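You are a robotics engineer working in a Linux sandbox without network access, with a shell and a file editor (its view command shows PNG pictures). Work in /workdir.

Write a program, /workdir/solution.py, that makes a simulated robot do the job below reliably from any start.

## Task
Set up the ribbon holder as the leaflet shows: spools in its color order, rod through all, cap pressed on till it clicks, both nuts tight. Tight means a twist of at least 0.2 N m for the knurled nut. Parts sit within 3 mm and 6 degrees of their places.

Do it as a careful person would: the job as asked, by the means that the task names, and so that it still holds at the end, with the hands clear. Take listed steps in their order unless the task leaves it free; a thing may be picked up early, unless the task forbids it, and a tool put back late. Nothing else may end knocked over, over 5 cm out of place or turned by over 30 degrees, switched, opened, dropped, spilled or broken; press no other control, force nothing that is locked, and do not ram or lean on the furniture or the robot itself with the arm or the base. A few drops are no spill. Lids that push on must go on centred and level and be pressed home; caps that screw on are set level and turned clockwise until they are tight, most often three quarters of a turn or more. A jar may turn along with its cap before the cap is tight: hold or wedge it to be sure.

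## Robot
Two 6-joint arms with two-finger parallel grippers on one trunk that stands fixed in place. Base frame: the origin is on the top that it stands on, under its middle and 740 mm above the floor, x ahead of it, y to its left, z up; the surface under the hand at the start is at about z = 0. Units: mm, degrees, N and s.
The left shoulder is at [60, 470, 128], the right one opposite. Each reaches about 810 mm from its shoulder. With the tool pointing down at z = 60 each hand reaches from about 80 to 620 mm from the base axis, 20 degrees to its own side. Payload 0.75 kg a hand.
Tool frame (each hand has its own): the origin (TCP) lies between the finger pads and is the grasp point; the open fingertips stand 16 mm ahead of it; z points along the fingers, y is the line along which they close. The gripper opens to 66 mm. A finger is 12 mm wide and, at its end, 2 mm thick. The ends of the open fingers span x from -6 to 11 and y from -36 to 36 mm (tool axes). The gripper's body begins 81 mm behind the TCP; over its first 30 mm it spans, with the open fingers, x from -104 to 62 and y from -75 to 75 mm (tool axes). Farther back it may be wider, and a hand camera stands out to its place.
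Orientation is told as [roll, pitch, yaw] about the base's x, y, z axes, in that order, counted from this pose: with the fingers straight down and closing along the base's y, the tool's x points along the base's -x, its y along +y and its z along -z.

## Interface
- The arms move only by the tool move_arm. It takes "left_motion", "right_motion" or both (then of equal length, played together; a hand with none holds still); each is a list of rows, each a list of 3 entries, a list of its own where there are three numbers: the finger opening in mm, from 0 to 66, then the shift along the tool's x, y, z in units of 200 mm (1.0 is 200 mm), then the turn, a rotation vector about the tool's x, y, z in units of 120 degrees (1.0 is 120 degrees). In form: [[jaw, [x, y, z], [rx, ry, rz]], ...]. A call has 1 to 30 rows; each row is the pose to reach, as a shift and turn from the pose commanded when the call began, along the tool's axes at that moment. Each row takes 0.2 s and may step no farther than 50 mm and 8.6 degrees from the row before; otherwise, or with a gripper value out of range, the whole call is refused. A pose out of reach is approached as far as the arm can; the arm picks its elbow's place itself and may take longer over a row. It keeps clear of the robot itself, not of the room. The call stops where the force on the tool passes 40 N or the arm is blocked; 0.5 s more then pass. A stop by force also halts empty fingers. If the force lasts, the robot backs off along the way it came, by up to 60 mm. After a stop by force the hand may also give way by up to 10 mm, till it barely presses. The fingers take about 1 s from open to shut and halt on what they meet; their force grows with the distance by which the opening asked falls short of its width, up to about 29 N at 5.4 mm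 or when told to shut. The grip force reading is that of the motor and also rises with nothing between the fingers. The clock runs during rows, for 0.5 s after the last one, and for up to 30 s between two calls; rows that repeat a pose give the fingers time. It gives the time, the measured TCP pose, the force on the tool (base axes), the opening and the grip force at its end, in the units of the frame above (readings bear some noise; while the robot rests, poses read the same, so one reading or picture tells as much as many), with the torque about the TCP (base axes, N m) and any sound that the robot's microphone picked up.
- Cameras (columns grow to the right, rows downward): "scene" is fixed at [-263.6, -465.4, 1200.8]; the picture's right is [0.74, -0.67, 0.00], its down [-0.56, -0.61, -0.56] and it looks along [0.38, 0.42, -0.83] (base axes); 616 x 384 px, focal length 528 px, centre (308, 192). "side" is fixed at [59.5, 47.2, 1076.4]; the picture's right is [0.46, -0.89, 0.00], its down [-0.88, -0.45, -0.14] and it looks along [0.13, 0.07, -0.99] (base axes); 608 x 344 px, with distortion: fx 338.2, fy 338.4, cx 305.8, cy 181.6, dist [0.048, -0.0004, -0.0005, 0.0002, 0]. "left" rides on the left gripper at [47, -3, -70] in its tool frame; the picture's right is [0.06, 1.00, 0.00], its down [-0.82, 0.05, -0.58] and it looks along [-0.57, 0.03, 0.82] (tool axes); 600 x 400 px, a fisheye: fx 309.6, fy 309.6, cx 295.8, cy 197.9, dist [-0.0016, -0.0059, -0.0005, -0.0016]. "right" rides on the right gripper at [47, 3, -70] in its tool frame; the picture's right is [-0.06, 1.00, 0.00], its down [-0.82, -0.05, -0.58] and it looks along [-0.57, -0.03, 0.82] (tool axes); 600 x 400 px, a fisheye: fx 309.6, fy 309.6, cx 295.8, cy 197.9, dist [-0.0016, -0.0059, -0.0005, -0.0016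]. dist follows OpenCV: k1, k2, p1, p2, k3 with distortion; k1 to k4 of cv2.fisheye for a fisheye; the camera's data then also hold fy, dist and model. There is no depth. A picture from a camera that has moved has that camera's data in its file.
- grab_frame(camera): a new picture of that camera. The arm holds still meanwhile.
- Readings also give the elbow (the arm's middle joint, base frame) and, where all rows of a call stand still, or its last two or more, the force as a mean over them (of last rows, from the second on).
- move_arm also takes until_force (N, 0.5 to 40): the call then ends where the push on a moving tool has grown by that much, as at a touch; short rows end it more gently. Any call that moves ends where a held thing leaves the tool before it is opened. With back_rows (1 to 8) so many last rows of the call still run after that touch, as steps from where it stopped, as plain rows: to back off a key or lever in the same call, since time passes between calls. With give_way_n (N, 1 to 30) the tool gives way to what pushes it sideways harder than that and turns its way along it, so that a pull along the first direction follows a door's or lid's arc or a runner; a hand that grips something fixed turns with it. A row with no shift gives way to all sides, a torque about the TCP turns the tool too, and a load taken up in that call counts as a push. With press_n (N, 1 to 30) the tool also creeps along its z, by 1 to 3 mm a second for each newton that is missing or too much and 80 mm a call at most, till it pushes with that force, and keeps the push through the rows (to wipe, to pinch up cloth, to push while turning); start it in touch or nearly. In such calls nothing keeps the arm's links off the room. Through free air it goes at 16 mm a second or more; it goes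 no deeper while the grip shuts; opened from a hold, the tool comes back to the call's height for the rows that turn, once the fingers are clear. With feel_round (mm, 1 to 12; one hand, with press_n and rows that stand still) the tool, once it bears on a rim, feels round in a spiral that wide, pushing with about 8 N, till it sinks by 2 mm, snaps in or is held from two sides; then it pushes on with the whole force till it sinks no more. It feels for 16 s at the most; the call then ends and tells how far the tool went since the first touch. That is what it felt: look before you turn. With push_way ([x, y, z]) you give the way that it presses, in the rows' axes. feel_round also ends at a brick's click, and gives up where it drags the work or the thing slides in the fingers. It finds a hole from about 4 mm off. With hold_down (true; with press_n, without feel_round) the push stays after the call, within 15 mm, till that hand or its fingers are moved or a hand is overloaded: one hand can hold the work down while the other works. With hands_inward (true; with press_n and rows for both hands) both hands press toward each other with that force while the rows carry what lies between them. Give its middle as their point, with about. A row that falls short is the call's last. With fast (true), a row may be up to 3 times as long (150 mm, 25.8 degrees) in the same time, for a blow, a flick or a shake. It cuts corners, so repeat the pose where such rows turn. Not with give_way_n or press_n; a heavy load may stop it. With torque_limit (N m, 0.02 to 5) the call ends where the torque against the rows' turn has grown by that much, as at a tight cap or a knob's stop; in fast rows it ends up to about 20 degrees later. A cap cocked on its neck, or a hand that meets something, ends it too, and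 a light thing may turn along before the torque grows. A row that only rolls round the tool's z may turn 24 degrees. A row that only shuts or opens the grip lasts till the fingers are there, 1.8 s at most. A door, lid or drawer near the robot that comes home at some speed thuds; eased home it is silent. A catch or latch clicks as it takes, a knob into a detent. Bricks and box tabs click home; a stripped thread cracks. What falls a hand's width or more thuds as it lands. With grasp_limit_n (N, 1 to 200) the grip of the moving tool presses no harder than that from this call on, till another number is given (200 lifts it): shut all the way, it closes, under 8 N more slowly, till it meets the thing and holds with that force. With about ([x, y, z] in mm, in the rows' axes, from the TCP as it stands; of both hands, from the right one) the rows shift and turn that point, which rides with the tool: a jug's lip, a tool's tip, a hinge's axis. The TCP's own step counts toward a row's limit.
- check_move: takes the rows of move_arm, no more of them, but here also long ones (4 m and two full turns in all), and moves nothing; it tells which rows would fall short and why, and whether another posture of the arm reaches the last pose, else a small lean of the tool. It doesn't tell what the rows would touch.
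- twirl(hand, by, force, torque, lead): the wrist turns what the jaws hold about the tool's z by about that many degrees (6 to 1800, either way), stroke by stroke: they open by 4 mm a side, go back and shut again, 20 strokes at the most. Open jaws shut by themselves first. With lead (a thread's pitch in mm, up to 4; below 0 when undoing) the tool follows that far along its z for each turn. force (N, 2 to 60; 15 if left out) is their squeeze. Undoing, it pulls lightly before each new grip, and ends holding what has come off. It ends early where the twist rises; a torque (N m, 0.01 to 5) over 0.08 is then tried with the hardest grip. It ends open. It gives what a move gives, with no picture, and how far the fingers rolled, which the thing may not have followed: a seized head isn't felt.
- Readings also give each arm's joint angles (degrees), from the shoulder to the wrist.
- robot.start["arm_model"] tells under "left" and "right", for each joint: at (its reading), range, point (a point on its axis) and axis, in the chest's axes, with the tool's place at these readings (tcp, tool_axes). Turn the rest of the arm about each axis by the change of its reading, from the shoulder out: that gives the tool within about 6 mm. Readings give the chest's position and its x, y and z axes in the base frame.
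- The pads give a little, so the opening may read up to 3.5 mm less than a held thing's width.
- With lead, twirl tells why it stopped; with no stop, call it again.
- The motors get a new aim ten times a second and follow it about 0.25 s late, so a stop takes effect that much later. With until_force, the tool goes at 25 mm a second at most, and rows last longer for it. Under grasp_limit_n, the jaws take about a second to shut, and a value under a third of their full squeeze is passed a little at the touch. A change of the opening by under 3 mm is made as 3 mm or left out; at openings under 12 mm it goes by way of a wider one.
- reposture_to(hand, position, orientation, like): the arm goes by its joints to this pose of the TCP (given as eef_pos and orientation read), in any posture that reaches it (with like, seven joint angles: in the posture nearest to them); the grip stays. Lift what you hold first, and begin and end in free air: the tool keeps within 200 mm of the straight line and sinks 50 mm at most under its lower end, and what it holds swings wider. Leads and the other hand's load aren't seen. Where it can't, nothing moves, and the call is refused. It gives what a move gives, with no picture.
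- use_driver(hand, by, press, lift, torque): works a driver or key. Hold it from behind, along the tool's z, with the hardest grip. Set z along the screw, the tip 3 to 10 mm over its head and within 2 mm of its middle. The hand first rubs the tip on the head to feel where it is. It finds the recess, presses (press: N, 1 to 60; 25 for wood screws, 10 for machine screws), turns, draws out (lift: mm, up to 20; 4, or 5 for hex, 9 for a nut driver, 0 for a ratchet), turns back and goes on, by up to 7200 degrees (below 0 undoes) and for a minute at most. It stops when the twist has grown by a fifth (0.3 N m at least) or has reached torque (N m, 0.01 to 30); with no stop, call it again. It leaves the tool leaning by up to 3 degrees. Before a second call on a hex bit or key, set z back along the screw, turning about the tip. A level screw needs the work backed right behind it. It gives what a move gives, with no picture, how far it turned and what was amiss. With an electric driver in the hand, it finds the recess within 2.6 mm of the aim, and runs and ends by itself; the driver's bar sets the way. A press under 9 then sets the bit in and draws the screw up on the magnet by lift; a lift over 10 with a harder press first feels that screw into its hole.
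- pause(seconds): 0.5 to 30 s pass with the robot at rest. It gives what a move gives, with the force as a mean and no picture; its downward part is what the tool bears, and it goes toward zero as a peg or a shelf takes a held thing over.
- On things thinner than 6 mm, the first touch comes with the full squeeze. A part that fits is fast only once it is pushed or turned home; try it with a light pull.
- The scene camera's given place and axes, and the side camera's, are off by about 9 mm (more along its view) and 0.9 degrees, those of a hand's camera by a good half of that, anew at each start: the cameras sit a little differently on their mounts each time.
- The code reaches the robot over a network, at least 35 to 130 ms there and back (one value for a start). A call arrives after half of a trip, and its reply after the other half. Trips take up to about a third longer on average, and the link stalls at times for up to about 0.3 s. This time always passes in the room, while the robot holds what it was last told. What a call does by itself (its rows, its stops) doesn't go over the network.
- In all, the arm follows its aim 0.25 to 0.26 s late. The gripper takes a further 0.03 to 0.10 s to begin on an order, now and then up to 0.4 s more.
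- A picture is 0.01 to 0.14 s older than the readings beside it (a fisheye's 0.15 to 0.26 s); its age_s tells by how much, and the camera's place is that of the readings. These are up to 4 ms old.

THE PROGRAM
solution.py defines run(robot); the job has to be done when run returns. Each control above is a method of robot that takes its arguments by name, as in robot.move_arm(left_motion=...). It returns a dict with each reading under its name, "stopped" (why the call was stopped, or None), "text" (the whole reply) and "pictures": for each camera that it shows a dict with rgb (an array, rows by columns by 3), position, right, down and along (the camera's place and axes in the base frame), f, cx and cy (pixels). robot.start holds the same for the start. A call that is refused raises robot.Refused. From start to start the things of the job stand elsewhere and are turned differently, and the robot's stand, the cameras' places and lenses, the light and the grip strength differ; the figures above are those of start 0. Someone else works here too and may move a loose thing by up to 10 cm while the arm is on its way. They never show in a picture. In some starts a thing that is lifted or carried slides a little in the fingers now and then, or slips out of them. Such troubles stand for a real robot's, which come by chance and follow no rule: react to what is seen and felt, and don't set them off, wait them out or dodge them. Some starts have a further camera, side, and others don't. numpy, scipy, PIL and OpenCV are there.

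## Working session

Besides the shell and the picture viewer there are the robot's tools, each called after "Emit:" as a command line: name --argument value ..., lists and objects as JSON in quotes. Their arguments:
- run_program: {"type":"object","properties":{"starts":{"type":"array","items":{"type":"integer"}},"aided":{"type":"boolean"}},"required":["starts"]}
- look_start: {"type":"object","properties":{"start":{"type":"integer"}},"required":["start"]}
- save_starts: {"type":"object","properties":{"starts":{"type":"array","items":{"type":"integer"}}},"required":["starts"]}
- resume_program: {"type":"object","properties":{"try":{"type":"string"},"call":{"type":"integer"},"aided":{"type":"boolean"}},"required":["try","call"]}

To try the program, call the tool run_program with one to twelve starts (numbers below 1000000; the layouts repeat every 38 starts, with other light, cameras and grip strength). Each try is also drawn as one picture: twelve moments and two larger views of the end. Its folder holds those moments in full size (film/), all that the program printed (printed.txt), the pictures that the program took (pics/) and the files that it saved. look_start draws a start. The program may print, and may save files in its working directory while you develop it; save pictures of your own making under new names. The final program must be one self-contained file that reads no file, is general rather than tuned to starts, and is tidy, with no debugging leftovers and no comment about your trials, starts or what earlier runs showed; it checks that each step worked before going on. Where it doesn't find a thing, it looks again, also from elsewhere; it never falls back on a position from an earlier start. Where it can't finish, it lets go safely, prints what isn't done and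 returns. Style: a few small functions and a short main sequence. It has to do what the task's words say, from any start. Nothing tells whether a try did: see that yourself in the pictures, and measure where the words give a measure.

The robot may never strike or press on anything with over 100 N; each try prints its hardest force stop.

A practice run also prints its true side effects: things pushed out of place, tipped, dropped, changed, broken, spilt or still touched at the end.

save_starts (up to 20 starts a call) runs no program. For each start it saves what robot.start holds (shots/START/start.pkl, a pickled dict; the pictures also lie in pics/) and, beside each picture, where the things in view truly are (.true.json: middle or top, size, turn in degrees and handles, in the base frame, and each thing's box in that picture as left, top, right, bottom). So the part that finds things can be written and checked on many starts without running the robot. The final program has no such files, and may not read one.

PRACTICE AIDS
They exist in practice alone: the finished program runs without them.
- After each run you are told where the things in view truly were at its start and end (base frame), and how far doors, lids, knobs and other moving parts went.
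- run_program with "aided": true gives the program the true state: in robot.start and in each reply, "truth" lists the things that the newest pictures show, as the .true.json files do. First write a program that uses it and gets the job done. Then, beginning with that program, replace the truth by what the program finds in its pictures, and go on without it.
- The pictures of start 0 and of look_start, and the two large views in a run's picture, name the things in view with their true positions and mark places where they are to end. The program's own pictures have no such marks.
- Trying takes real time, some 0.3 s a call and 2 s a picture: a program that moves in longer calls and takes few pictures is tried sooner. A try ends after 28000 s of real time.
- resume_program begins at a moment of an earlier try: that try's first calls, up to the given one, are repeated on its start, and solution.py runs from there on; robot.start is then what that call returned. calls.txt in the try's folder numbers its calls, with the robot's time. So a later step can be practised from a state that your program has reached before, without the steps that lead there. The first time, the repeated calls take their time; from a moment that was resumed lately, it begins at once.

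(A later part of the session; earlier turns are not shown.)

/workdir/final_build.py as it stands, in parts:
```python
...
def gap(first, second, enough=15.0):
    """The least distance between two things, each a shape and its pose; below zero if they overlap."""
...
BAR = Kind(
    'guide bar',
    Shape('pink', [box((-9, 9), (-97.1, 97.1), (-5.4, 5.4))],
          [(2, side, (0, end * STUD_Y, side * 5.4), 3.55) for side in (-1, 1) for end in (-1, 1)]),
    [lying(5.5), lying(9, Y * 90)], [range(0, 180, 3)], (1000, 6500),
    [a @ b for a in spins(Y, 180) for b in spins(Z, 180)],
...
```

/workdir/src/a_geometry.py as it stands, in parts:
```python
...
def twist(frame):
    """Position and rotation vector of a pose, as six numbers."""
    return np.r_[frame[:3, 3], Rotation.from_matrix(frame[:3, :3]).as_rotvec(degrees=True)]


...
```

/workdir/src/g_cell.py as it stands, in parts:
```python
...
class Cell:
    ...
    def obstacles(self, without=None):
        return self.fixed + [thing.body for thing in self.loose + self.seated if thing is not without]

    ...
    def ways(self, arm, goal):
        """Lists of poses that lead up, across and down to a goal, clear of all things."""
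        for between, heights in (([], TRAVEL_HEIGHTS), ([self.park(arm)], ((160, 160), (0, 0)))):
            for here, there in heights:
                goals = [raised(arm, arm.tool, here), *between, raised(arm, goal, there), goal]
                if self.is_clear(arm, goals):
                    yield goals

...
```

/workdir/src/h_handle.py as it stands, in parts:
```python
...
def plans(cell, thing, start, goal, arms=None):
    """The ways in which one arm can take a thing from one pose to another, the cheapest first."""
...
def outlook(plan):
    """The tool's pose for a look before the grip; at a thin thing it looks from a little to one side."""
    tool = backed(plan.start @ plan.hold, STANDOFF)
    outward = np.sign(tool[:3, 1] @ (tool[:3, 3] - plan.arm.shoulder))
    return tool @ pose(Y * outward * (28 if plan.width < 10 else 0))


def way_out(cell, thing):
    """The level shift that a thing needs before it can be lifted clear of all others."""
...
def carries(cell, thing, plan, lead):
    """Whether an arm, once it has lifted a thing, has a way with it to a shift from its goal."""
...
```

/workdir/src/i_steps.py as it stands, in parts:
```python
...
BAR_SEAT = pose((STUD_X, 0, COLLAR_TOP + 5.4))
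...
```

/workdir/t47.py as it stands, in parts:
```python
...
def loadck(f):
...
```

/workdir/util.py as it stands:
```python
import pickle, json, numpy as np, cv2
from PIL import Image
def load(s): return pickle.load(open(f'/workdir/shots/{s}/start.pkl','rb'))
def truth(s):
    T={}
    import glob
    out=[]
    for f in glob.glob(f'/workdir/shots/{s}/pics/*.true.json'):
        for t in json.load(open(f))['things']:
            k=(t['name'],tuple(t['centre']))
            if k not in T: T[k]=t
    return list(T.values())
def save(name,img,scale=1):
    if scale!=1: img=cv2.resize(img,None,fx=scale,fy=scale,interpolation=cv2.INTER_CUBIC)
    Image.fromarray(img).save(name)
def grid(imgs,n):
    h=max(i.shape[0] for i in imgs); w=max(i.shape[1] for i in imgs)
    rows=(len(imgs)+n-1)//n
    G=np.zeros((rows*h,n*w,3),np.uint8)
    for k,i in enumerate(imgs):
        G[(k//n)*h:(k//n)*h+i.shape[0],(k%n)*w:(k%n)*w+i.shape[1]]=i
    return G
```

```bash
cd /workdir && cat src/g_cell.py; cat exp6.py; cat mk.sh; cat final.py; cat t47.py
```

```text
# ---------------------------------------------------------------- what is where

# where the hands wait and look from, in the robot's frame: x, y, yaw and the lean back towards the robot
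PARK = {'left': (295, 400, 0, 0), 'right': (285, -300, 0, 0)}
LOOKOUTS = {'left': ((200, 345, 110, 0), (130, 190, 0, 15), (225, 220, 0, 0), (345, 150, 0, 0), (455, 310, 0, -8),
                     (475, 480, 0, 0), (345, 440, 0, 0), (235, 410, 0, 0)),
            'right': ((130, -140, 0, 10), (215, -130, 0, 0), (345, -90, 0, 0), (420, -190, 0, -8), (345, -300, 0, 0),
                      (225, -270, 0, 10))}
LOOK_HEIGHT = 240.0
SURVEY_SHIFTS = ((0, 0), (20, -35), (-25, -50))
WORK_AREA = np.array([[-380, -620], [340, 480]])  # in the holder's frame
ROBOT_FEET = ((0, 0, 65), (60, 470, 90), (60, -470, 90))  # x, y and radius
# heights to which a hand rises where it is, and over its goal
TRAVEL_HEIGHTS = ((0, 0), (90, 90), (120, 120), (160, 160), (210, 210), (0, 120), (120, 0), (0, 160), (160, 0),
                  (90, 210), (210, 90))


class Thing:
    def __init__(self, kind, frame, support=None):
        self.kind, self.frame, self.support = kind, frame, support and (support, frame.copy())

    @property
    def body(self):
        return self.kind.shape, self.frame

    def apart(self, other):
        return norm(self.frame[:2, 3] - other.frame[:2, 3]) > 15 and gap(self.body, other.body) > -1.5


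def raised(arm, frame, height):
    """A tool pose lifted to a height, and brought nearer to the shoulder if the arm needs that."""
    inward, rise = unit((arm.shoulder - frame[:3, 3]) * [1, 1, 0]), max(0.0, height - frame[2, 3])
    options = (shifted(frame, (Z + slope * inward) * rise) for slope in (0, 0.3, 0.6, 1))
    return next((option for option in options if arm.posture(option, 5) is not None), frame)


def hand_at(tool, opening):
    return [(finger_bulk(opening), tool), (HAND, tool)]


class Cell:
    """The arms and all that is known of the table, in the holder's frame."""

    def __init__(self, robot):
        self.arms = self.left, self.right = Arm(robot, 'left'), Arm(robot, 'right')
        self.left.other, self.right.other = self.right, self.left
        self.fixed, self.loose, self.seated, self.views = [(HOLDER, ORIGIN)], [], [], []
        self.leaflet, self.drawn = None, False

    def obstacles(self, without=None):
        return self.fixed + [thing.body for thing in self.loose + self.seated if thing is not without]

    def ground(self, point):
        """The height of what a part would lie on there; None outside the work area."""
        place = apply(inv(self.left.base), point)[:2]
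        free = all(norm(place - (x, y)) > radius for x, y, radius in ROBOT_FEET)
        if free and ((point[:2] > WORK_AREA[0]) & (point[:2] < WORK_AREA[1])).all():
            return FLOOR if HOLDER.distances(np.array([[point[0], point[1], FLOOR / 2]]))[0] < 0 else TABLE
        return None

    def room(self, bodies, without=None):
        """The least distances of bodies from the table and from all other things."""
        return (min(apply(frame, shape.corners)[:, 2].min() - TABLE for shape, frame in bodies),
                min(gap(body, other) for body in bodies for other in self.obstacles(without)))

    def station(self, arm, x, y, yaw, lean):
        return hand_pose(apply(arm.base, (x, y, LOOK_HEIGHT)), yaw, Y * lean)

    def park(self, arm):
        return self.station(arm, *PARK[arm.side])

    def is_clear(self, arm, goals):
        """Whether the arm reaches through poses and keeps clear of all things, except where it starts and ends."""
        try:
            route = arm.route(goals, 15) + arm.offsets
        except Trouble:
            return False
        if not all(arm.clears_wall(angles) for angles in route[3:]):
            return False
        bodies = hand_at(ORIGIN, arm.jaw if arm.thing is None else round(arm.opening))
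        bodies += [(arm.thing.kind.shape, arm.held)] if arm.thing else []
        tools = [arm.forward(angles) for angles in route]
        rooms = np.min([self.room([(shape, tool @ frame) for shape, frame in bodies], arm.thing) for tool in tools], 1)
        steps = np.arange(len(tools))
        return (rooms >= np.minimum(np.minimum(rooms[0] - 1 + steps, rooms[-1] - 1 + steps[::-1]), 12)).all()

    def ways(self, arm, goal):
        """Lists of poses that lead up, across and down to a goal, clear of all things."""
        for between, heights in (([], TRAVEL_HEIGHTS), ([self.park(arm)], ((160, 160), (0, 0)))):
            for here, there in heights:
                goals = [raised(arm, arm.tool, here), *between, raised(arm, goal, there), goal]
                if self.is_clear(arm, goals):
                    yield goals

    def way(self, arm, goal, *beyond):
        """The first of these ways that also keeps clear of the robot; None if none does."""
        return next((goals for goals in self.ways(arm, goal) if arm.accepts(arm.route([*goals, *beyond], 15))), None)

    def make_room(self, arm):
        """Parks the other arm, unless it holds something."""
        other = arm.other
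        if other.thing is None and norm(other.tool[:3, 3] - self.park(other)[:3, 3]) > 30:
            self.follow(other, self.park(other))

    def travel(self, arm, goal):
        self.make_room(arm)
        self.follow(arm, goal)

    def follow(self, arm, goal):
        if arm.lost and arm.tool[2, 3] > 40:
            arm.restart()
        goals = self.way(arm, goal)
        if goals is None:
            raise Trouble(f'there is no way for the {arm.side} arm to {goal[:3, 3].round()}')
        arm.move(*goals)
        miss = twist(inv(goal) @ arm.tool)
        if arm.reply['stopped'] or norm(miss[:3]) > 16 or norm(miss[3:]) > 3:
            log('MISS', goal[:3, 3], miss)
            arm.lost = True
            raise Trouble(f'the {arm.side} arm was held up on its way')

    def watch(self, arm, target, yaws, lean, distance):
        """Takes a hand to where its camera sees a point at a slant, clear of the other hand as that goes down."""
        others = [(HAND, shifted(arm.other.tool, -Z * drop)) for drop in (0, 30, 60)]
        for more, yaw in product((0, 30, 60), yaws):
            tool = backed(hand_pose(target, yaw, pose(turn=Z * yaw)[:3, 1] * -lean), distance + more)
            room = min(gap(body, other, 30) for body in hand_at(tool, OPEN) for other in others)
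            if room > 20 and arm.posture(tool) is not None and self.way(arm, tool):
                return self.travel(arm, tool)
        raise Trouble(f'the {arm.side} camera cannot be brought to {np.round(target)}')

    def look(self, arm):
        picture = arm.look()
        self.mask(picture)
        return picture

    def mask(self, picture):
        picture.hiding = [(HOLDER, ORIGIN)] + [thing.body for thing in self.seated]
        if self.leaflet is not None:
            picture.clear *= 1 - picture.covered(LEAFLET, self.leaflet)

    def survey(self, shift=(0, 0)):
        """Pictures of the whole work area from above."""
        self.views = []
        for arm in self.arms:
            for x, y, yaw, lean in LOOKOUTS[arm.side]:
                with suppress(Trouble):
                    self.travel(arm, self.station(arm, x + shift[0], y + shift[1], yaw, lean))
                    self.views.append(self.look(arm))

    def find(self, kind, pictures, count=1):
        """Adds up to so many parts of a kind from the pictures to the loose things; returns how many."""
        found = []
        for rank, (rest, support) in enumerate(kind.rests):
            found += [(score * (0.85 if rank else 1), Thing(kind, frame, support))
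                      for score, frame in sightings(kind, rest, pictures, self.ground) if score > 0.12]
            best = []
            for score, thing in sorted(found, key=lambda each: -each[0]):
                others = self.loose + self.seated + [other for _, other in best]
                if len(best) < count and all(thing.apart(other) for other in others):
                    best.append((score, thing))
            if sum(score > 0.3 for score, _ in best) == count:
                break
        log('find', kind.name, [(round(float(score), 2), twist(thing.frame)[[0, 1, 2, 5]].round().astype(int).tolist()) for score, thing in best])
        self.loose += [thing for _, thing in best]
        self.fixed += [thing.support for _, thing in best if thing.support]
        return len(best)

    def take_stock(self):
        """Finds in the last survey all parts that are not yet in their seats."""
        keep_all('survey', self.views)
        stale = [thing.support for thing in self.loose]
        self.fixed, self.loose = [body for body in self.fixed if not any(body is each for each in stale)], []
        for kind, count in PARTS.items():
            count -= sum(thing.kind is kind for thing in self.seated)
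            for picture in self.views:
                picture.masks.clear()
            if count:
                self.find(kind, self.views, count)
        self.views = []

    def find_leaflet(self):
        guess = self.left.base @ pose((495, 80, TABLE))
        shifts = np.array([[x, y, 0] for x in range(-60, 61, 5) for y in range(-260, 261, 10)])
        pictures = [picture for picture in self.views if picture.frame[0, 3] > guess[0, 3] - 230]
        found = fit(LEAFLET, pictures, seek(LEAFLET, pictures, guess, shifts, range(-12, 13, 3))[0],
                    (10, 15, 1, 0.3, 1, 3), (12, 8, 4, 3))
        log('leaflet', twist(found.frame), found.share, found.count)
        return found.frame if found.share > 0.35 and found.count > 100 else None


def read_order(leaflet, pictures):
    """The spools' colours from left to right in the leaflet's view from above; None if they can't be read."""
    slope = unit(np.array([152.0, 0, 265]))
    votes = np.zeros((5, len(SPOOLS)))
    for place in range(5):
        patch = np.array([slope * up - Y * (96 + 19 * place + aside) for up in range(52, 69, 2) for aside in (-3, 0, 3)])
        for picture in pictures:
            pixels = picture.project(apply(leaflet, patch))
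            if picture.shows(pixels).all() and norm(picture.frame[:3, 3] - apply(leaflet, patch[0])) < 420:
                votes[place] += [sample(picture.mask(colour), pixels).mean() for colour in SPOOLS]
    order = [list(SPOOLS)[best] for best in votes.argmax(1)]
    log('order', order, votes.max(1), votes.sum(1))
    sure = votes.max(1) > np.maximum(0.5, 0.65 * votes.sum(1))
    return order if len(set(order)) == 5 and sure.all() else None


def spot_holder(arm, picture):
    """Sets the arm's base roughly from a picture of the holder; returns whether it showed."""
    patches = [cells for cells in blobs(picture, 'holder', 25) if 9 * len(cells) > 5000]
    if patches:
        guess = pose(max(patches, key=len).mean(0))
        frame = seek(HOLDER, [picture], guess, level_grid(110, 5), range(-12, 13, 4))[0]
        found = fit(HOLDER, [picture], frame, (15, 15, 15, 4, 4, 4), (20, 12, 12, 8, 4, 4, 3, 2))
        log(arm.side, 'spot', found.share, found.count, twist(found.frame))
        if found.share > 0.5 and found.count > 60:
            arm.base = inv(pose(found.frame[:3, 3] * [1, 1, 0])) @ arm.base
            return True
    return False


def get_ready(cell):
    """Calibrates both arms, finds the parts and reads the leaflet; returns the colour order."""
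    left, right = cell.arms
    right.restart(cell.park(right))
    for x, y in ((300, 230), (300, 110), (220, 250), (400, 200), (220, 80)):
        left.restart(cell.station(left, x, y, 0, 0))
        if spot_holder(left, left.look()):
            break
    else:
        raise Trouble('the holder is nowhere to be seen')
    Calibration(left).run()
    left.move(cell.park(left))
    right.base = left.base
    Calibration(right).run()
    for shift in SURVEY_SHIFTS:
        cell.survey(shift)
        leaflet = cell.find_leaflet()
        order = leaflet is not None and read_order(leaflet, cell.views)
        if order:
            break
    else:
        raise Trouble('the leaflet could not be read')
    cell.leaflet = leaflet
    cell.fixed.append((LEAFLET, leaflet))
    for picture in cell.views:
        cell.mask(picture)
    cell.take_stock()
    return order
_MOVES=[]; _LAST=None
_run,_install,_get_ready,_steps=run,install,get_ready,steps
_ORDER=[]
def get_ready(cell):
    if not _BLOB: _ORDER[:]=_get_ready(cell); checkpoint(cell,order=list(_ORDER),step=0)
    return list(_ORDER)
def install(cell,kind,seat,action):
    if any(t.kind is kind and norm(t.frame[:3,3]-seat[:3,3])<1 for t in cell.seated): return
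    if _LAST is not None and len(cell.seated)>=_LAST: raise Trouble('enough')
    _install(cell,kind,seat,action); checkpoint(cell,order=list(_ORDER),step=len(cell.seated))
def run(robot):
    global Cell
    robot=Recorder(robot); log('go')
    if _BLOB:
        cell,extra=restore(robot); _ORDER[:]=extra['order']; Cell=lambda r:cell
    try: _run(robot)
    except Exception as e: log(traceback.format_exc()); print('CRASHED',repr(e))
#!/bin/bash
cd /workdir; cat src/*.py rec.py $1 > solution.py
if [ -n "$2" ]; then echo "_BLOB='$(base64 -w0 $2)'" >> solution.py; fi
python -c "import solution"
import glob,re,ast
src=''.join(open(f).read() for f in sorted(glob.glob('/workdir/src/*.py')))
lines=[l for l in src.split('\n') if not re.match(r'\s*(log|keep|keep_all)\(',l)]
out='\n'.join(lines)
out=re.sub(r'\n{4,}','\n\n\n',out)
ast.parse(out)
open('/workdir/final_build.py','w').write(out)
print(len(lines),'lines; long:',[(i+1,len(l)) for i,l in enumerate(out.split('\n')) if len(l)>120])
from dv import *
def loadck(f):
    D=pickle.load(open(f,'rb')); K={k.name:k for k in PARTS}
    cell=Cell.__new__(Cell); cell.views=[]; cell.drawn=True; cell.leaflet=D['leaflet']
    cell.fixed=[(HOLDER,ORIGIN),(LEAFLET,cell.leaflet)]+[(K[n].rests[0][1],f) for n,f in D['sup']]
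    def th(name,frame,sup):
        t=Thing(K[name],frame); t.support=None if sup is None else next((b for b in cell.fixed if b[1] is sup),None); return t
    cell.loose=[th(*t) for t in D['loose']]; cell.seated=[th(*t) for t in D['seated']]
    arms=[]
    for d in D['arms']:
        a=Arm.__new__(Arm); a.__dict__.update(d); a.accepts=lambda r:True; arms.append(a)
    cell.arms=cell.left,cell.right=tuple(arms); cell.left.other,cell.right.other=cell.right,cell.left
    return cell
def elbow(arm,angles):
    frame=arm.base@arm.chest
    for axis,point,change in list(zip(arm.axes,arm.points,angles-arm.rest))[:2]:
        turn=pose(turn=axis*change); turn[:3,3]=point-turn[:3,:3]@point; frame=frame@turn
    return apply(frame,arm.points[2])
if __name__=='__main__':
  cell=loadck('runs/030_start4/ck0113.pkl'); L=cell.left
  print(L.shoulder,L.points)
  for x,y,z,yaw in ((170,400,240,110),(195,360,240,110),(163,394,240,90),(215,310,240,110),(130,190,240,0),(235,410,240,0),(210,450,240,0),(145,317,47,-60),(145,317,92,-60),(145,317,120,-60),(145,317,160,-60),(60,295,47,-90),(60,295,120,-90),(60,295,210,-90),(85,280,92,-90),(35,241,17,-90),(35,241,120,-90)):
    T=hand_pose(apply(L.base,(x,y,z)),yaw); a=L.posture(T,0); print(x,y,z,round(np.hypot(x-60,y-470)),a,None if a is None else (elbow(L,a),elbow(L,a)-L.shoulder))
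```

```bash
cd /workdir && cat src/d_vision.py
```

```text
# ---------------------------------------------------------------- pictures

# hue from, hue to, least and most saturation, least and most brightness (the table's is 1)
COLOURS = {
    'holder': (105, 165, 0.12, 0.6, 0.12, 9),
    'pink': (320, 355, 0.2, 0.7, 0.2, 9),
    'brass': (33, 52, 0.58, 2, 0.15, 1.3),
    'white': (5, 80, 0.025, 0.38, 0.45, 9),
    'dark': (0, 360, -1, 0.3, -1, 0.53),
    'steel': (0, 360, -1, 0.045, -1, 9),
    'red': (348, 372, 0.4, 2, 0.2, 9),
    'orange': (13, 28, 0.58, 2, 0.5, 9),
    'yellow': (36, 58, 0.45, 2, 0.3, 9),
    'green': (112, 165, 0.36, 2, 0.15, 9),
    'blue': (203, 235, 0.36, 2, 0.2, 9),
}
TABLE_RGB = np.array([0.92, 0.98, 1.0])


def ramp(value, edge, width):
    return np.clip((value - edge) / width + 0.5, 0, 1)


class Picture:
    """A hand camera's picture, white-balanced, with the camera's pose and what hides parts of it."""

    def __init__(self, data, frame, gains):
        self.data, self.frame, self.hiding = data, frame, []
        self.rgb = data['rgb'].astype(np.float32) * np.float32(gains)
        shades = self.rgb[::3, ::3].reshape(-1, 3) / TABLE_RGB
        table = shades[(np.ptp(shades, axis=1) < 0.07 * shades[:, 1]) & (shades[:, 1] > 0.45), 1]
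        if len(table) > 1500:
            self.rgb /= np.median(table)
        self.hsv = cv2.cvtColor(cv2.GaussianBlur(self.rgb, (0, 0), 0.8), cv2.COLOR_RGB2HSV)
        self.focal = np.array([data['f'], data['fy']])
        self.centre = np.array([data['cx'], data['cy']])
        self.masks = {}
        self.clear = np.zeros(self.rgb.shape[:2], np.float32)
        cv2.circle(self.clear, tuple(self.centre.astype(int).tolist()), int(self.focal[0]) - 4, 1.0, -1)
        cv2.rectangle(self.clear, (0, 0), (self.clear.shape[1] - 1, self.clear.shape[0] - 1), 0.0, 7)

    def bend(self, angle):
        return angle * (1 + sum(k * angle ** (2 * n + 2) for n, k in enumerate(self.data['dist'])))

    def project(self, points):
        local = apply(inv(self.frame), points)
        radius = np.hypot(local[..., 0], local[..., 1]) + 1e-9
        angle = np.minimum(np.arctan2(radius, local[..., 2]), 1.4)
        return local[..., :2] * (self.bend(angle) / radius)[..., None] * self.focal + self.centre

    def rays(self, pixels):
        offset = (np.asarray(pixels, float) - self.centre) / self.focal
        angle = bent = np.linalg.norm(offset, axis=-1, keepdims=True)
        for _ in range(4):
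            angle = angle + bent - self.bend(angle)
        return np.concatenate([unit(offset) * np.sin(angle), np.cos(angle)], axis=-1) @ self.frame[:3, :3].T

    def at_height(self, pixels, height):
        rays = self.rays(pixels)
        return self.frame[:3, 3] + rays * (height - self.frame[2, 3]) / np.minimum(rays[..., 2:], -1e-3)

    def slant(self, points):
        """The angle from the vertical at which the camera sees points."""
        return np.degrees(np.arccos(unit(self.frame[:3, 3] - points)[..., 2]))

    def covered(self, shape, frame):
        """Which pixels a shape covers."""
        rows, columns = self.clear.shape
        rays = self.rays(np.mgrid[1.5:columns:4, 1.5:rows:4].T.reshape(-1, 2)) @ frame[:3, :3]
        hit = np.isfinite(shape.depth(apply(inv(frame), self.frame[:3, 3]), rays))
        return cv2.dilate(cv2.resize(np.float32(hit).reshape(-1, columns // 4), (columns, rows)), None, iterations=2)

    def shows(self, pixels):
        return sample(self.clear, pixels) > 0.6

    def unhidden(self, points, things):
        """Which points lie behind none of the things."""
        free = np.ones(len(points), bool)
        for shape, frame in things:
            eye = apply(inv(frame), self.frame[:3, 3])
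            free[free] = shape.depth(eye, apply(inv(frame), points[free]) - eye) > 0.995
        return free

    def mask(self, colour):
        """How well each pixel matches a colour, from 0 to 1."""
        if ' ' in colour and colour not in self.masks:
            self.masks[colour] = np.max([self.mask(each) for each in colour.split()], axis=0)
        if colour not in self.masks:
            hue, saturation, value = cv2.split(self.hsv)
            low, high, pale, deep, dim, bright = COLOURS[colour]
            fits = ramp(saturation, pale, 0.02 + 0.2 * abs(pale)) * ramp(-saturation, -deep, 0.08)
            fits *= ramp(value, dim, 0.1) * ramp(-value, -bright, 0.15)
            if high - low < 360:
                fits *= ramp(-np.abs(wrap(hue - (low + high) / 2)), (low - high) / 2, 8)
            if colour == 'dark':
                fits *= 1 - self.mask('holder')
            self.masks[colour] = fits.astype(np.float32)
        return self.masks[colour]


def sample(image, pixels):
    if pixels.size == 0:
        return np.zeros(pixels.shape[:-1] + image.shape[2:], np.float32)
    grid = np.float32(pixels).reshape(-1, pixels.shape[-2], 2)
    values = cv2.remap(image, grid, None, cv2.INTER_LINEAR, borderMode=cv2.BORDER_REPLICATE)
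    return values.reshape(pixels.shape[:-1] + image.shape[2:])


# ---------------------------------------------------------------- fitting shapes to edges


def visible_edges(picture, shape, frame, outline_only):
    """Edge points that should show: their indices, pixels, outward normals and which lie on the outline."""
    eye = apply(inv(frame), picture.frame[:3, 3])
    facing = (shape.faces * unit(eye - shape.points)[:, None]).sum(2)
    contour = (facing.prod(1) < 0) & (outline_only | (facing.max(1) > 0.12 * shape.sharp)) & ~shape.of_hole
    crease = shape.sharp & (facing.min(1) > 0.2) | shape.of_hole & (facing[:, 0] > 0.2)
    index = np.flatnonzero(contour if outline_only else contour | crease)
    index = index[picture.unhidden(apply(frame, shape.points[index]), [(shape, frame)])]
    points = apply(frame, shape.points[index])
    pixels = picture.project(points)
    along = unit(picture.project(points + 0.1 * shape.tangents[index] @ frame[:3, :3].T) - pixels)
    normals = along[:, ::-1] * [1, -1]
    outward = picture.project(points + 0.1 * shape.faces[index].sum(1) @ frame[:3, :3].T) - pixels
    normals *= np.sign((normals * outward).sum(1))[:, None]
    beyond = picture.rays(pixels + 3 * normals) @ frame[:3, :3]
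    outline = contour[index] & np.isinf(shape.depth(eye, beyond))
    keep = outline if outline_only else np.ones(len(index), bool)
    return index[keep], pixels[keep], normals[keep], outline[keep]


def match_edges(picture, shape, frame, reach):
    """Looks up to reach pixels across each edge; returns points, pixels found, normals and weights."""
    coarse = reach > 5
    edges = visible_edges(picture, shape, frame, coarse)
    seen = picture.shows(edges[1]) & picture.unhidden(apply(frame, shape.points[edges[0]]), picture.hiding)
    index, pixels, normals, outline = (part[seen] for part in edges)
    if len(index) == 0:
        return np.zeros((0, 3)), pixels, normals, np.zeros(0)
    stride = 1.0 if coarse else 0.5
    steps = np.arange(-reach - 3, reach + 3.1, stride)
    lines = pixels[:, None] + steps[:, None] * normals[:, None]
    fits = sample(picture.mask(shape.colour), lines)
    before, after = np.roll(fits, int(2.5 / stride), 1), np.roll(fits, -int(2.5 / stride), 1)
    if coarse:
        strength = -gaussian_filter1d(fits, 1.5, axis=1, order=1) * 0.5
    else:
        along = normals[:, None, ::-1] * [1, -1]
        colours = sum(sample(picture.rgb, lines + k * along) for k in (-1.2, 0, 1.2)) / 3
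        slope = gaussian_filter1d(colours, 1.4, axis=1, order=1) / stride
        grey = slope.mean(2)
        strength = np.sqrt(grey ** 2 + 3 * ((slope - grey[..., None]) ** 2).sum(2))
    peak = (strength >= np.roll(strength, 1, 1)) & (strength > np.roll(strength, -1, 1)) & (np.abs(steps) <= reach)
    gate = np.where(outline[:, None], np.clip(1.5 * (before - after), 0, 1), np.maximum(before, after))
    if 'steel' in shape.colour and not coarse:
        gate = np.maximum(gate, 0.7)
    score = np.minimum(strength, 0.12) * gate * peak * picture.shows(lines)
    rows, best = np.arange(len(index)), np.clip((score * np.exp(-(steps / reach) ** 2)).argmax(1), 1, len(steps) - 2)
    low, top, high = (strength[rows, best + k] for k in (-1, 0, 1))
    offset = steps[best] + stride * np.clip(0.5 * (high - low) / (2 * top - low - high + 1e-9), -1, 1)
    return shape.points[index], pixels + offset[:, None] * normals, normals, ramp(score[rows, best], 0.035, 0.05)


def edge_system(picture, matches, frame, pivot):
    """Edge misses in pixels, and how they change as the thing moves about the pivot."""
    local, found, normals, _ = matches
    points = apply(frame, local)
    pixels = picture.project(points)
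    pull = np.stack([((picture.project(points + 0.01 * axis) - pixels) * normals).sum(1) * 100
                     for axis in pivot[:3, :3].T], axis=1)
    turn = np.cross(apply(inv(pivot), points), pull) * np.pi / 180
    return ((found - pixels) * normals).sum(1), np.c_[pull, turn]


class Fit:
    """A fitted pose, the share of edges that agree with it, their number and what they tell about it."""

    def __init__(self, frame, share, count, information):
        self.frame, self.share, self.count, self.information = frame, share, count, information
        self.merit = share * count


def fit(shape, pictures, guess, sigma, reaches=(12, 8, 4, 3, 2), pivot=None):
    """Moves a shape from a guess onto its edges; sigma is the guess's doubt along and about the pivot's axes."""
    pivot = guess if pivot is None else pivot
    offset, prior, change = inv(pivot) @ guess, np.diag(1.0 / np.square(sigma)), np.zeros(6)
    for reach in reaches:
        matches = [match_edges(picture, shape, pivot @ offset, reach) for picture in pictures]
        trust = np.concatenate([match[3] for match in matches])
        for scale in (0.6, 0.35, 0.25):
            systems = [edge_system(p, m, pivot @ offset, pivot) for p, m in zip(pictures, matches)]
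            miss, slope = (np.concatenate(part) for part in zip(*systems))
            weight = trust / (1 + (miss / (scale * reach)) ** 2) ** 2 / max(1.0, reach / 3) ** 2
            information = slope.T @ (slope * weight[:, None])
            step = np.linalg.solve(information + prior, slope.T @ (weight * miss) - prior @ change)
            change += step
            pivot = pivot @ pose(step[:3], step[3:])
    agree = int(((np.abs(miss) < 1.0) & (trust > 0.3)).sum())
    return Fit(pivot @ offset, agree / max(1, len(miss)), agree, information)


def best_fit(shape, pictures, guesses, *settings):
    return max((fit(shape, pictures, guess, *settings) for guess in guesses), key=lambda each: each.merit)


def outline_scores(shape, picture, frame, shifts):
    """For each shift of a pose: how well the outline frames the shape's colour, and how much of it shows."""
    index, _, normals, _ = visible_edges(picture, shape, frame, True)
    if len(index) < 8:
        return np.zeros((2, len(shifts)))
    some = slice(None, None, 1 + len(index) // 70)
    pixels = picture.project(apply(frame, shape.points[index[some]]) + shifts[:, None])
    mask, shown = picture.mask(shape.colour), picture.shows(pixels)
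    contrast = sum(sample(mask, pixels - k * normals[some]) - sample(mask, pixels + k * normals[some]) for k in (1.5, 4))
    return (contrast * shown).mean(1) / 2, shown.mean(1)


def level_grid(span, stride):
    steps = np.arange(-span, span + 0.1, stride)
    return np.array([[x, y, 0] for x in steps for y in steps])


def seek(shape, pictures, guess, shifts, yaws=(0,), most=1):
    """The shifts and turns of a guess, apart from each other, whose outlines best frame the shape's colour."""
    frames = [turned(guess, Z * yaw) for yaw in yaws]
    scores = np.array([sum(outline_scores(shape, picture, frame, shifts)[0] for picture in pictures)
                       for frame in frames])
    best = []
    while len(best) < most and (not best or scores.max() > 0.2):
        turn, place = np.unravel_index(scores.argmax(), scores.shape)
        best.append(shifted(frames[turn], shifts[place]))
        scores[:, np.linalg.norm(shifts - shifts[place], axis=1) < 25] = -1
    return best


def blobs(picture, colour, height):
    """For each patch of a colour, the 3 mm cells that it would cover if it lay at that height."""
    mask = cv2.morphologyEx(np.uint8(picture.mask(colour) * picture.clear > 0.5), cv2.MORPH_OPEN, np.ones((3, 3)))
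    count, labels = cv2.connectedComponents(cv2.morphologyEx(mask, cv2.MORPH_CLOSE, np.ones((7, 7))))
    for label in range(1, count):
        points = picture.at_height(np.argwhere(labels == label)[:, ::-1], height)
        points = points[picture.slant(points) < 52]
        if len(points) > 40:
            cells = np.unique((points[:, :2] / 3).round(), axis=0) * 3
            yield np.c_[cells, np.zeros(len(cells))]


def contrast(shape, pictures, frame):
    """How well a shape's outline frames its colour in the pictures, up to 1."""
    framed, shown = sum(np.ravel(outline_scores(shape, picture, frame, np.zeros((1, 3)))) for picture in pictures)
    return framed / max(shown, 0.5)


def refit(kind, pictures, guess, doubt=5.0):
    """Fits a resting part anew; returns a score up to 1 and its pose."""
    points = apply(guess, kind.rough.points[::5])
    pictures = [picture for picture in pictures if picture.shows(picture.project(points)).mean() > 0.4]
    pictures.sort(key=lambda picture: picture.slant(points.mean(0)))
    pictures = pictures[:1] + [picture for picture in pictures[1:2] if picture.slant(points.mean(0)) < 40]
    if not pictures:
        return 0.0, guess
    nearest = min(norm(picture.frame[:3, 3] - guess[:3, 3]) for picture in pictures)
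    reaches = [reach for reach in (30, 20, 12, 8, 6) if reach < 600 * doubt / nearest] + [4, 3, 2]
    sigma = doubt, doubt, 1, 0.3, 0.3, 8
    found = fit(kind.rough, pictures, guess, sigma, reaches, pose(guess[:3, 3]))
    if nearest < 160 and kind.shape is not kind.rough:
        found = fit(kind.shape, pictures, found.frame, sigma, (4, 3, 2), pose(found.frame[:3, 3]))
    return found.share * contrast(kind.rough, pictures, found.frame), found.frame


def sightings(kind, rest, pictures, ground):
    """Where the pictures may show a part that rests in this way, as (score, pose)."""
    patches = [(picture.slant(cells.mean(0)), picture, cells) for picture in pictures
               for cells in blobs(picture, kind.rough.colour.split()[0], rest[2, 3]) if kind.area[0] < 9 * len(cells) < kind.area[1]]
    tried = []
    for _, picture, cells in sorted(patches, key=lambda patch: patch[0]):
        middle = cells.mean(0)
        if ground(middle) is None or sum(norm(middle - other) < 10 for other in tried) > 1:
            continue
        tried.append(middle)
        shifts = (cells - middle)[::1 + len(cells) // 300]
        for yaws in kind.yaws:
            for guess in seek(kind.rough, [picture], shifted(rest, middle + Z * ground(middle)), shifts, yaws, 4):
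                if contrast(kind.rough, [picture], guess) > 0.2:
                    yield refit(kind, pictures, guess)


def table_gains(rgb):
    """Gains that give the table, which fills most of a picture's upper part, its known colour."""
    pixels = np.float32(rgb[10:140, 60:540]).reshape(-1, 3) + 1
    plain = (pixels.min(1) > 0.62 * pixels.max(1)) & (pixels.max(1) > 60) & (pixels[:, 2] > 0.9 * pixels[:, 1])
    return TABLE_RGB / np.median(pixels[plain] if plain.sum() > 2000 else pixels, axis=0)
```

```bash
cd /workdir && ls runs/044_start41 | head -50; grep -v refused runs/044_start41/printed.txt | tail -30; ls runs/044_start41/*.txt; cat sm.sh; cat dv.py; cat rec.py
```

```text
calls.txt
ck0113.pkl
ck0138.pkl
ck0161.pkl
ck0184.pkl
ck0209.pkl
ck0259.pkl
ck0299.pkl
ck0352.pkl
ck0380.pkl
ck0409.pkl
ck0461.pkl
ck0507.pkl
film
film.png
k0113_survey1.jpg
k0113_survey1.pkl
k0113_survey10.jpg
k0113_survey10.pkl
k0113_survey11.jpg
k0113_survey11.pkl
k0113_survey12.jpg
k0113_survey12.pkl
k0113_survey13.jpg
k0113_survey13.pkl
k0113_survey14.jpg
k0113_survey14.pkl
k0113_survey2.jpg
k0113_survey2.pkl
k0113_survey3.jpg
k0113_survey3.pkl
k0113_survey4.jpg
k0113_survey4.pkl
k0113_survey5.jpg
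k0113_survey5.pkl
k0113_survey6.jpg
k0113_survey6.pkl
k0113_survey7.jpg
k0113_survey7.pkl
k0113_survey8.jpg
k0113_survey8.pkl
k0113_survey9.jpg
k0113_survey9.pkl
k0120_seen.jpg
k0120_seen.pkl
k0128_sight.jpg
k0128_sight.pkl
k0133_sight.jpg
k0133_sight.pkl
k0138_check.jpg
Stopped because the guide bar is not where it was. Not installed: guide bar, nut, nut.
runs/044_start41/calls.txt
runs/044_start41/notes.txt
runs/044_start41/printed.txt
#!/bin/bash
for d in runs/$1_start*; do echo "== $d $(tail -1 $d/printed.txt | cut -c1-100) $(grep CHECKPOINT $d/notes.txt | tail -1 | sed 's/.*step/step/')"; grep -E "TROUBLE|DRAG|DROP|STOPPED|AGAIN|MISS|LOOKOUT|REFUSED|thud|crack|laid|  short" $d/notes.txt | cut -c1-${2:-150} | head -${3:-14}; done
import sys,glob
from util import *
def loadsrc(names):
    g=globals()
    for n in names: exec(compile(open(glob.glob(f'/workdir/src/{n}_*.py')[0]).read(),n,'exec'),g)
loadsrc(sorted(f[13] for f in glob.glob('/workdir/src/*.py')))
def camT(p):
    T=np.eye(4); T[:3,:3]=Rotation.from_matrix(np.array([p['right'],p['down'],p['along']]).T).as_matrix(); T[:3,3]=p['position']; return T
def readT(r,h):
    T=np.eye(4); T[:3,:3]=Rotation.from_euler('xyz',r[h+'_orientation'],degrees=True).as_matrix(); T=T@DOWN; T[:3,3]=r[h+'_eef_pos']; return T
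def draw(pic,items,s=2,reach=2,crop=None):
    im=cv2.resize(np.clip(pic.rgb*170,0,255).astype(np.uint8),None,fx=s,fy=s,interpolation=cv2.INTER_CUBIC)
    for sh,T in items:
        P,f,n,w=match_edges(pic,sh,T,reach)
        px=pic.project(apply(T,P)) if len(P) else []
        for a,b,ww in zip(px,f,w):
            ok=ww>.3 and np.linalg.norm(a-b)<1
            cv2.circle(im,tuple(np.round(((a+.5)*s-.5)*16).astype(int)),14,(255,0,255) if ok else (255,0,0) if ww>.3 else (0,0,255),-1,cv2.LINE_AA,4)
    if crop: im=im[int(crop[1]*s):int(crop[3]*s),int(crop[0]*s):int(crop[2]*s)]
    return im
from scipy.spatial import cKDTree
def shots(run):
    L=pickle.load(open(f'/workdir/runs/{run}/log.pkl','rb')); out=[]; last=L[0][2]; tag=None
    for name,kw,r in L[1:]:
        if name=='grab_frame':
            c=kw['camera']
            out.append(dict(cam=c,data=r['pictures'][c],reply=last,tag=kw['tag']))
        elif 'clock' in r: last=r
    return L[0][2],out
def gains_of(p):
    im=p['rgb'][10:140,60:540].reshape(-1,3).astype(float)+1
    hsv=cv2.cvtColor(np.float32(im[None]),cv2.COLOR_RGB2HSV)[0]
    ok=(hsv[:,1]<.35)&(hsv[:,2]>70)&(im[:,2]>.9*im[:,1])
    return TABLE_RGB/np.median(im[ok],0)
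def fitdims(build,D,items,free,iters=6,reach=3,prior={},sig=(5,5,5,3,3,3),verbose=True):
    """items: list of [pictures,T]"""
    D=dict(D)
    for it in range(iters):
        S=build(D); disp=[]
        for k in free:
            S2=build({**D,k:D[k]+.01})
            key=lambda s:np.c_[s.points,s.faces.sum(1)*2]
            j=cKDTree(key(S2)).query(key(S))[1]; d=(S2.points[j]-S.points); d-=S.tangents*(d*S.tangents).sum(1,keepdims=True)
            d[np.linalg.norm(d,axis=1)>.05]=0
            disp.append(d/.01)
        disp=np.stack(disp,1); tree=cKDTree(S.points)
        A=np.zeros((len(free),)*2); b=np.zeros(len(free)); sh=[]; rs=[]
        for item in items:
            pics,T=item[:2]; sg=item[2] if len(item)>2 else sig
            f=fit(S,pics,T,sg,(reach,2)); item[1]=T=f.frame; sh.append(f.share)
            Js=[];ms=[];ws=[]
            for p in pics:
                m=match_edges(p,S,T,reach)
                if not len(m[0]): continue
                miss,J=edge_system(p,m,T,T)
                Js.append(np.c_[J,(disp[tree.query(m[0])[1]]*J[:,None,:3]).sum(2)]); ms.append(miss); ws.append(m[3]/(1+(miss/(.35*reach))**2)**2)
            if not Js: continue
            J=np.vstack(Js);miss=np.concatenate(ms);w=np.concatenate(ws); rs.append(np.sqrt((w*miss**2).sum()/w.sum()))
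            H=J.T@(J*w[:,None]); g=J.T@(w*miss); H[:6,:6]+=np.diag(1/np.square(sg))
            K=np.linalg.solve(H[:6,:6],H[:6,6:]); A+=H[6:,6:]-H[6:,:6]@K; b+=g[6:]-K.T@g[:6]
        A+=np.eye(len(free))*.5
        st=np.linalg.solve(A,b)
        for k,s in zip(free,st): D[k]=float(D[k]+s)
    if verbose: print({k:round(v,2) for k,v in D.items()},'share',np.mean(sh).round(3),'rms',np.mean(rs).round(3),'last step',np.abs(st).max().round(3))
    return D
log=print
def kept(f):
    D=pickle.load(open(f,'rb')); p=Picture(D['data'],D['frame'],np.ones(3)); p.rgb=np.float32(D['rgb'] if 'rgb' in D else D['data']['rgb']*D['gain']); p.hsv=cv2.cvtColor(cv2.GaussianBlur(p.rgb,(0,0),.8),cv2.COLOR_RGB2HSV); p.clear=np.float32(D['clear'] if 'rgb' in D else np.unpackbits(D['clear']).reshape(400,600)); return p,D['frames']
np.set_printoptions(suppress=True,linewidth=200,precision=2)

def keep(*a,**k): pass
import pickle, time, traceback, base64
class Recorder:
    def __init__(s,robot): s._r=robot; s.start=robot.start; s.Refused=robot.Refused; s.t={}; s.n=0; s.last=robot.start; s.truth={}; _REC.append(s)
    def __getattr__(s,name):
        f=getattr(s._r,name)
        def call(**kw):
            try: r=f(**kw)
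            finally: s.n+=1
            if 'clock' in r: s.last=r
            if r.get('truth'): s.truth=r['truth']
            t=r.get('text','')
            for line in t.split('\n'):
                if name!='check_move' and line.strip() and not line.startswith(('clock','left_','right_','chest','left joints allow','stops so far','hardest press','right joints allow')) and name!='grab_frame': log('  TEXT',name,line[:300])
            if name=='check_move' and 'every row is in reach' not in t: log('  CHECK',t[t.find('(row'):][:120].replace('\n',' '))
            return r
        return call
_LOG=[None]; _REC=[]; _KEPT=[0]; _T0=time.time()
def keep_all(tag,pics,items=()):
    for i,p in enumerate(pics): keep(tag+'b'*(i>0 and tag!='survey'),p,items,1 if tag=='survey' else 2)
def log(*a,only=True):
    if not only: return
    if _LOG[0] is None: _LOG[0]=open('notes.txt','w',buffering=1); np.set_printoptions(suppress=True,linewidth=220,precision=1)
    print('%4d'%(_REC[0].n if _REC else 0),*[round(float(x),2) if isinstance(x,(float,np.floating)) else x for x in a],file=_LOG[0])
def keep(tag,pic,items,s=2):
    im=cv2.resize(np.clip(pic.rgb*170,0,255).astype(np.uint8),None,fx=s,fy=s,interpolation=cv2.INTER_CUBIC)
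    for sh,T in items:
        P,f,n,w=match_edges(pic,sh,T,2)
        px=pic.project(apply(T,P)) if len(P) else []
        for a,b,ww in zip(px,f,w):
            ok=ww>.3 and np.linalg.norm(a-b)<1
            cv2.circle(im,tuple(np.round(((a+.5)*s-.5)*16).astype(int).tolist()),16,(255,0,255) if ok else (255,0,0) if ww>.3 else (0,0,255),-1,cv2.LINE_AA,4)
    if tag!='survey' and _REC[0].truth:
        th=_REC[0].truth; th=th['things'] if isinstance(th,dict) else th
        log('  TRUTH',sorted([[round(c,1) for c in t['centre']] for t in th if t['name']=='small ribbon spool' and abs(t['centre'][0]-348)<10 and t['centre'][2]>35],key=lambda c:-c[1]))
    _KEPT[0]+=1; name='k%04d_%s'%(_REC[0].n,tag+('%d'%_KEPT[0] if tag=='survey' else ''))
    cv2.imwrite(name+'.jpg',im[...,::-1])
    pickle.dump(dict(data=pic.data,frame=pic.frame,gain=np.median(pic.rgb[::9,::9].reshape(-1,3)/(pic.data['rgb'][::9,::9].reshape(-1,3)+1e-3),0),clear=np.packbits(pic.clear>.5),hiding=[f for _,f in pic.hiding],frames=[T for _,T in items],truth=_REC[0].truth),open(name+'.pkl','wb'))
_KINDS={k.name:k for k in (*SPOOLS.values(),DIVIDER,ROD,CAP,BAR,NUT)}
def checkpoint(cell,**extra):
    things=cell.loose+cell.seated
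    th=lambda t:(t.kind.name,t.frame,t.support and t.support[1])
    arms=[{**{k:v for k,v in a.__dict__.items() if k not in('robot','reply','thing','other')},'thing':None if a.thing is None else things.index(a.thing)} for a in cell.arms]
    sup=[(k.name,f) for sh,f in cell.fixed for k in _KINDS.values() if k.rests[0][1] is sh]
    pickle.dump(dict(n=_REC[0].n,arms=arms,loose=[th(t) for t in cell.loose],seated=[th(t) for t in cell.seated],leaflet=cell.leaflet,sup=sup,extra=extra),open('ck%04d.pkl'%_REC[0].n,'wb'))
    log('CHECKPOINT',extra,'real',round(time.time()-_T0),'clock',_REC[0].last['clock'])
def restore(robot):
    D=pickle.loads(base64.b64decode(_BLOB)); robot.n=D['n']
    cell=Cell.__new__(Cell); cell.views=[]; cell.drawn=D['extra'].get('step',0)>0
    def th(name,frame,sup):
        t=Thing(_KINDS[name],frame); t.support=None if sup is None else next((b for b in cell.fixed if b[1] is sup),None); return t
    cell.leaflet=D['leaflet']; cell.fixed=[(HOLDER,ORIGIN),(LEAFLET,cell.leaflet)]+[(_KINDS[n].rests[0][1],f) for n,f in D['sup']]
    cell.loose=[th(*t) for t in D['loose']]; cell.seated=[th(*t) for t in D['seated']]
    arms=[]
    for d in D['arms']:
        a=Arm.__new__(Arm); a.width=0; a.snapped=False; a.lost=False; a.trims=np.zeros((2,6)); a.__dict__.update(d); a.robot=robot; a.thing=None if d['thing'] is None else (cell.loose+cell.seated)[d['thing']]; a.reply=robot.start; arms.append(a)
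    cell.arms=cell.left,cell.right=tuple(arms)
    cell.left.other,cell.right.other=cell.right,cell.left
    return cell,D['extra']
_BLOB=None
_MOVES=[]
_play=Arm.play
def _logged(s,commands,**o):
    a=s.angles.copy(); c0=s.command.copy(); _play(s,commands,**o)
    _MOVES.append(dict(n=_REC[0].n,side=s.side,a=a,c0=c0,c=np.array(commands),b=s.angles.copy(),f=s.force,t=s.torque,trims=s.trims.copy(),held=s.thing and s.thing.kind.name,tool=s.tool,stop=s.reply['stopped']))
Arm.play=_logged
def dump(): pickle.dump(_MOVES,open('moves.pkl','wb'))
```

```bash
cd /workdir && cat > t80.py <<'E'
from t47 import *
cell=loadck('runs/044_start41/ck0507.pkl'); cell.make_room=lambda a:None
bar=[t for t in cell.loose if t.kind is BAR][0]
print(twist(bar.frame))
print([(t.kind.name,twist(t.frame).round()) for t in cell.loose])
print('way_out',way_out(cell,bar))
print([round(gap(bar.body,o),1) for o in cell.obstacles(bar)])
op=plans(cell,bar,bar.frame,BAR_SEAT)
print(len(op))
for p in op[:12]:
    print(round(p.cost),p.arm.side,twist(p.start@p.hold).round(),carries(cell,bar,p,BAR.lead),len(list(cell.ways(p.arm,outlook(p)))))
E
python t80.py
```

```text
[67.42 28.88  3.7   0.04 -0.04  6.62]
[('guide bar', array([67., 29.,  4.,  0., -0.,  7.])), ('nut', array([ 79., 200.,   6.,   0.,  -0.,   1.])), ('nut', array([ 45., 323.,   6.,   0.,  -0.,   3.]))]
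way_out [0. 0. 0.]
[np.float64(7.3), 15.0, 15.0, 15.0, 15.0, 15.0, 15.0, 15.0, 15.0, 15.0, 15.0, 15.0, 15.0, 15.0, 15.0, 15.0, 15.0, 15.0, 15.0, 15.0, 15.0, 15.0, 15.0, 15.0, 15.0]
8
17 left [  73.  -16.   17. -120. -134.   -0.] False 10
33 left [  73.  -21.   17. -134.  120.    0.] False 8
41 left [  70.    4.   18. -112. -126.  -15.] False 10
44 left [  73.  -20.   18. -112. -126.  -15.] False 8
62 left [  71.   -1.   18. -126.  113.   17.] False 9
67 left [  74.  -25.   18. -126.  113.   17.] False 8
67 left [  73.  -16.   18.  126. -113.   17.] False 9
123 right [  74.  -31.   18. -117.  104.   31.] False 8
```

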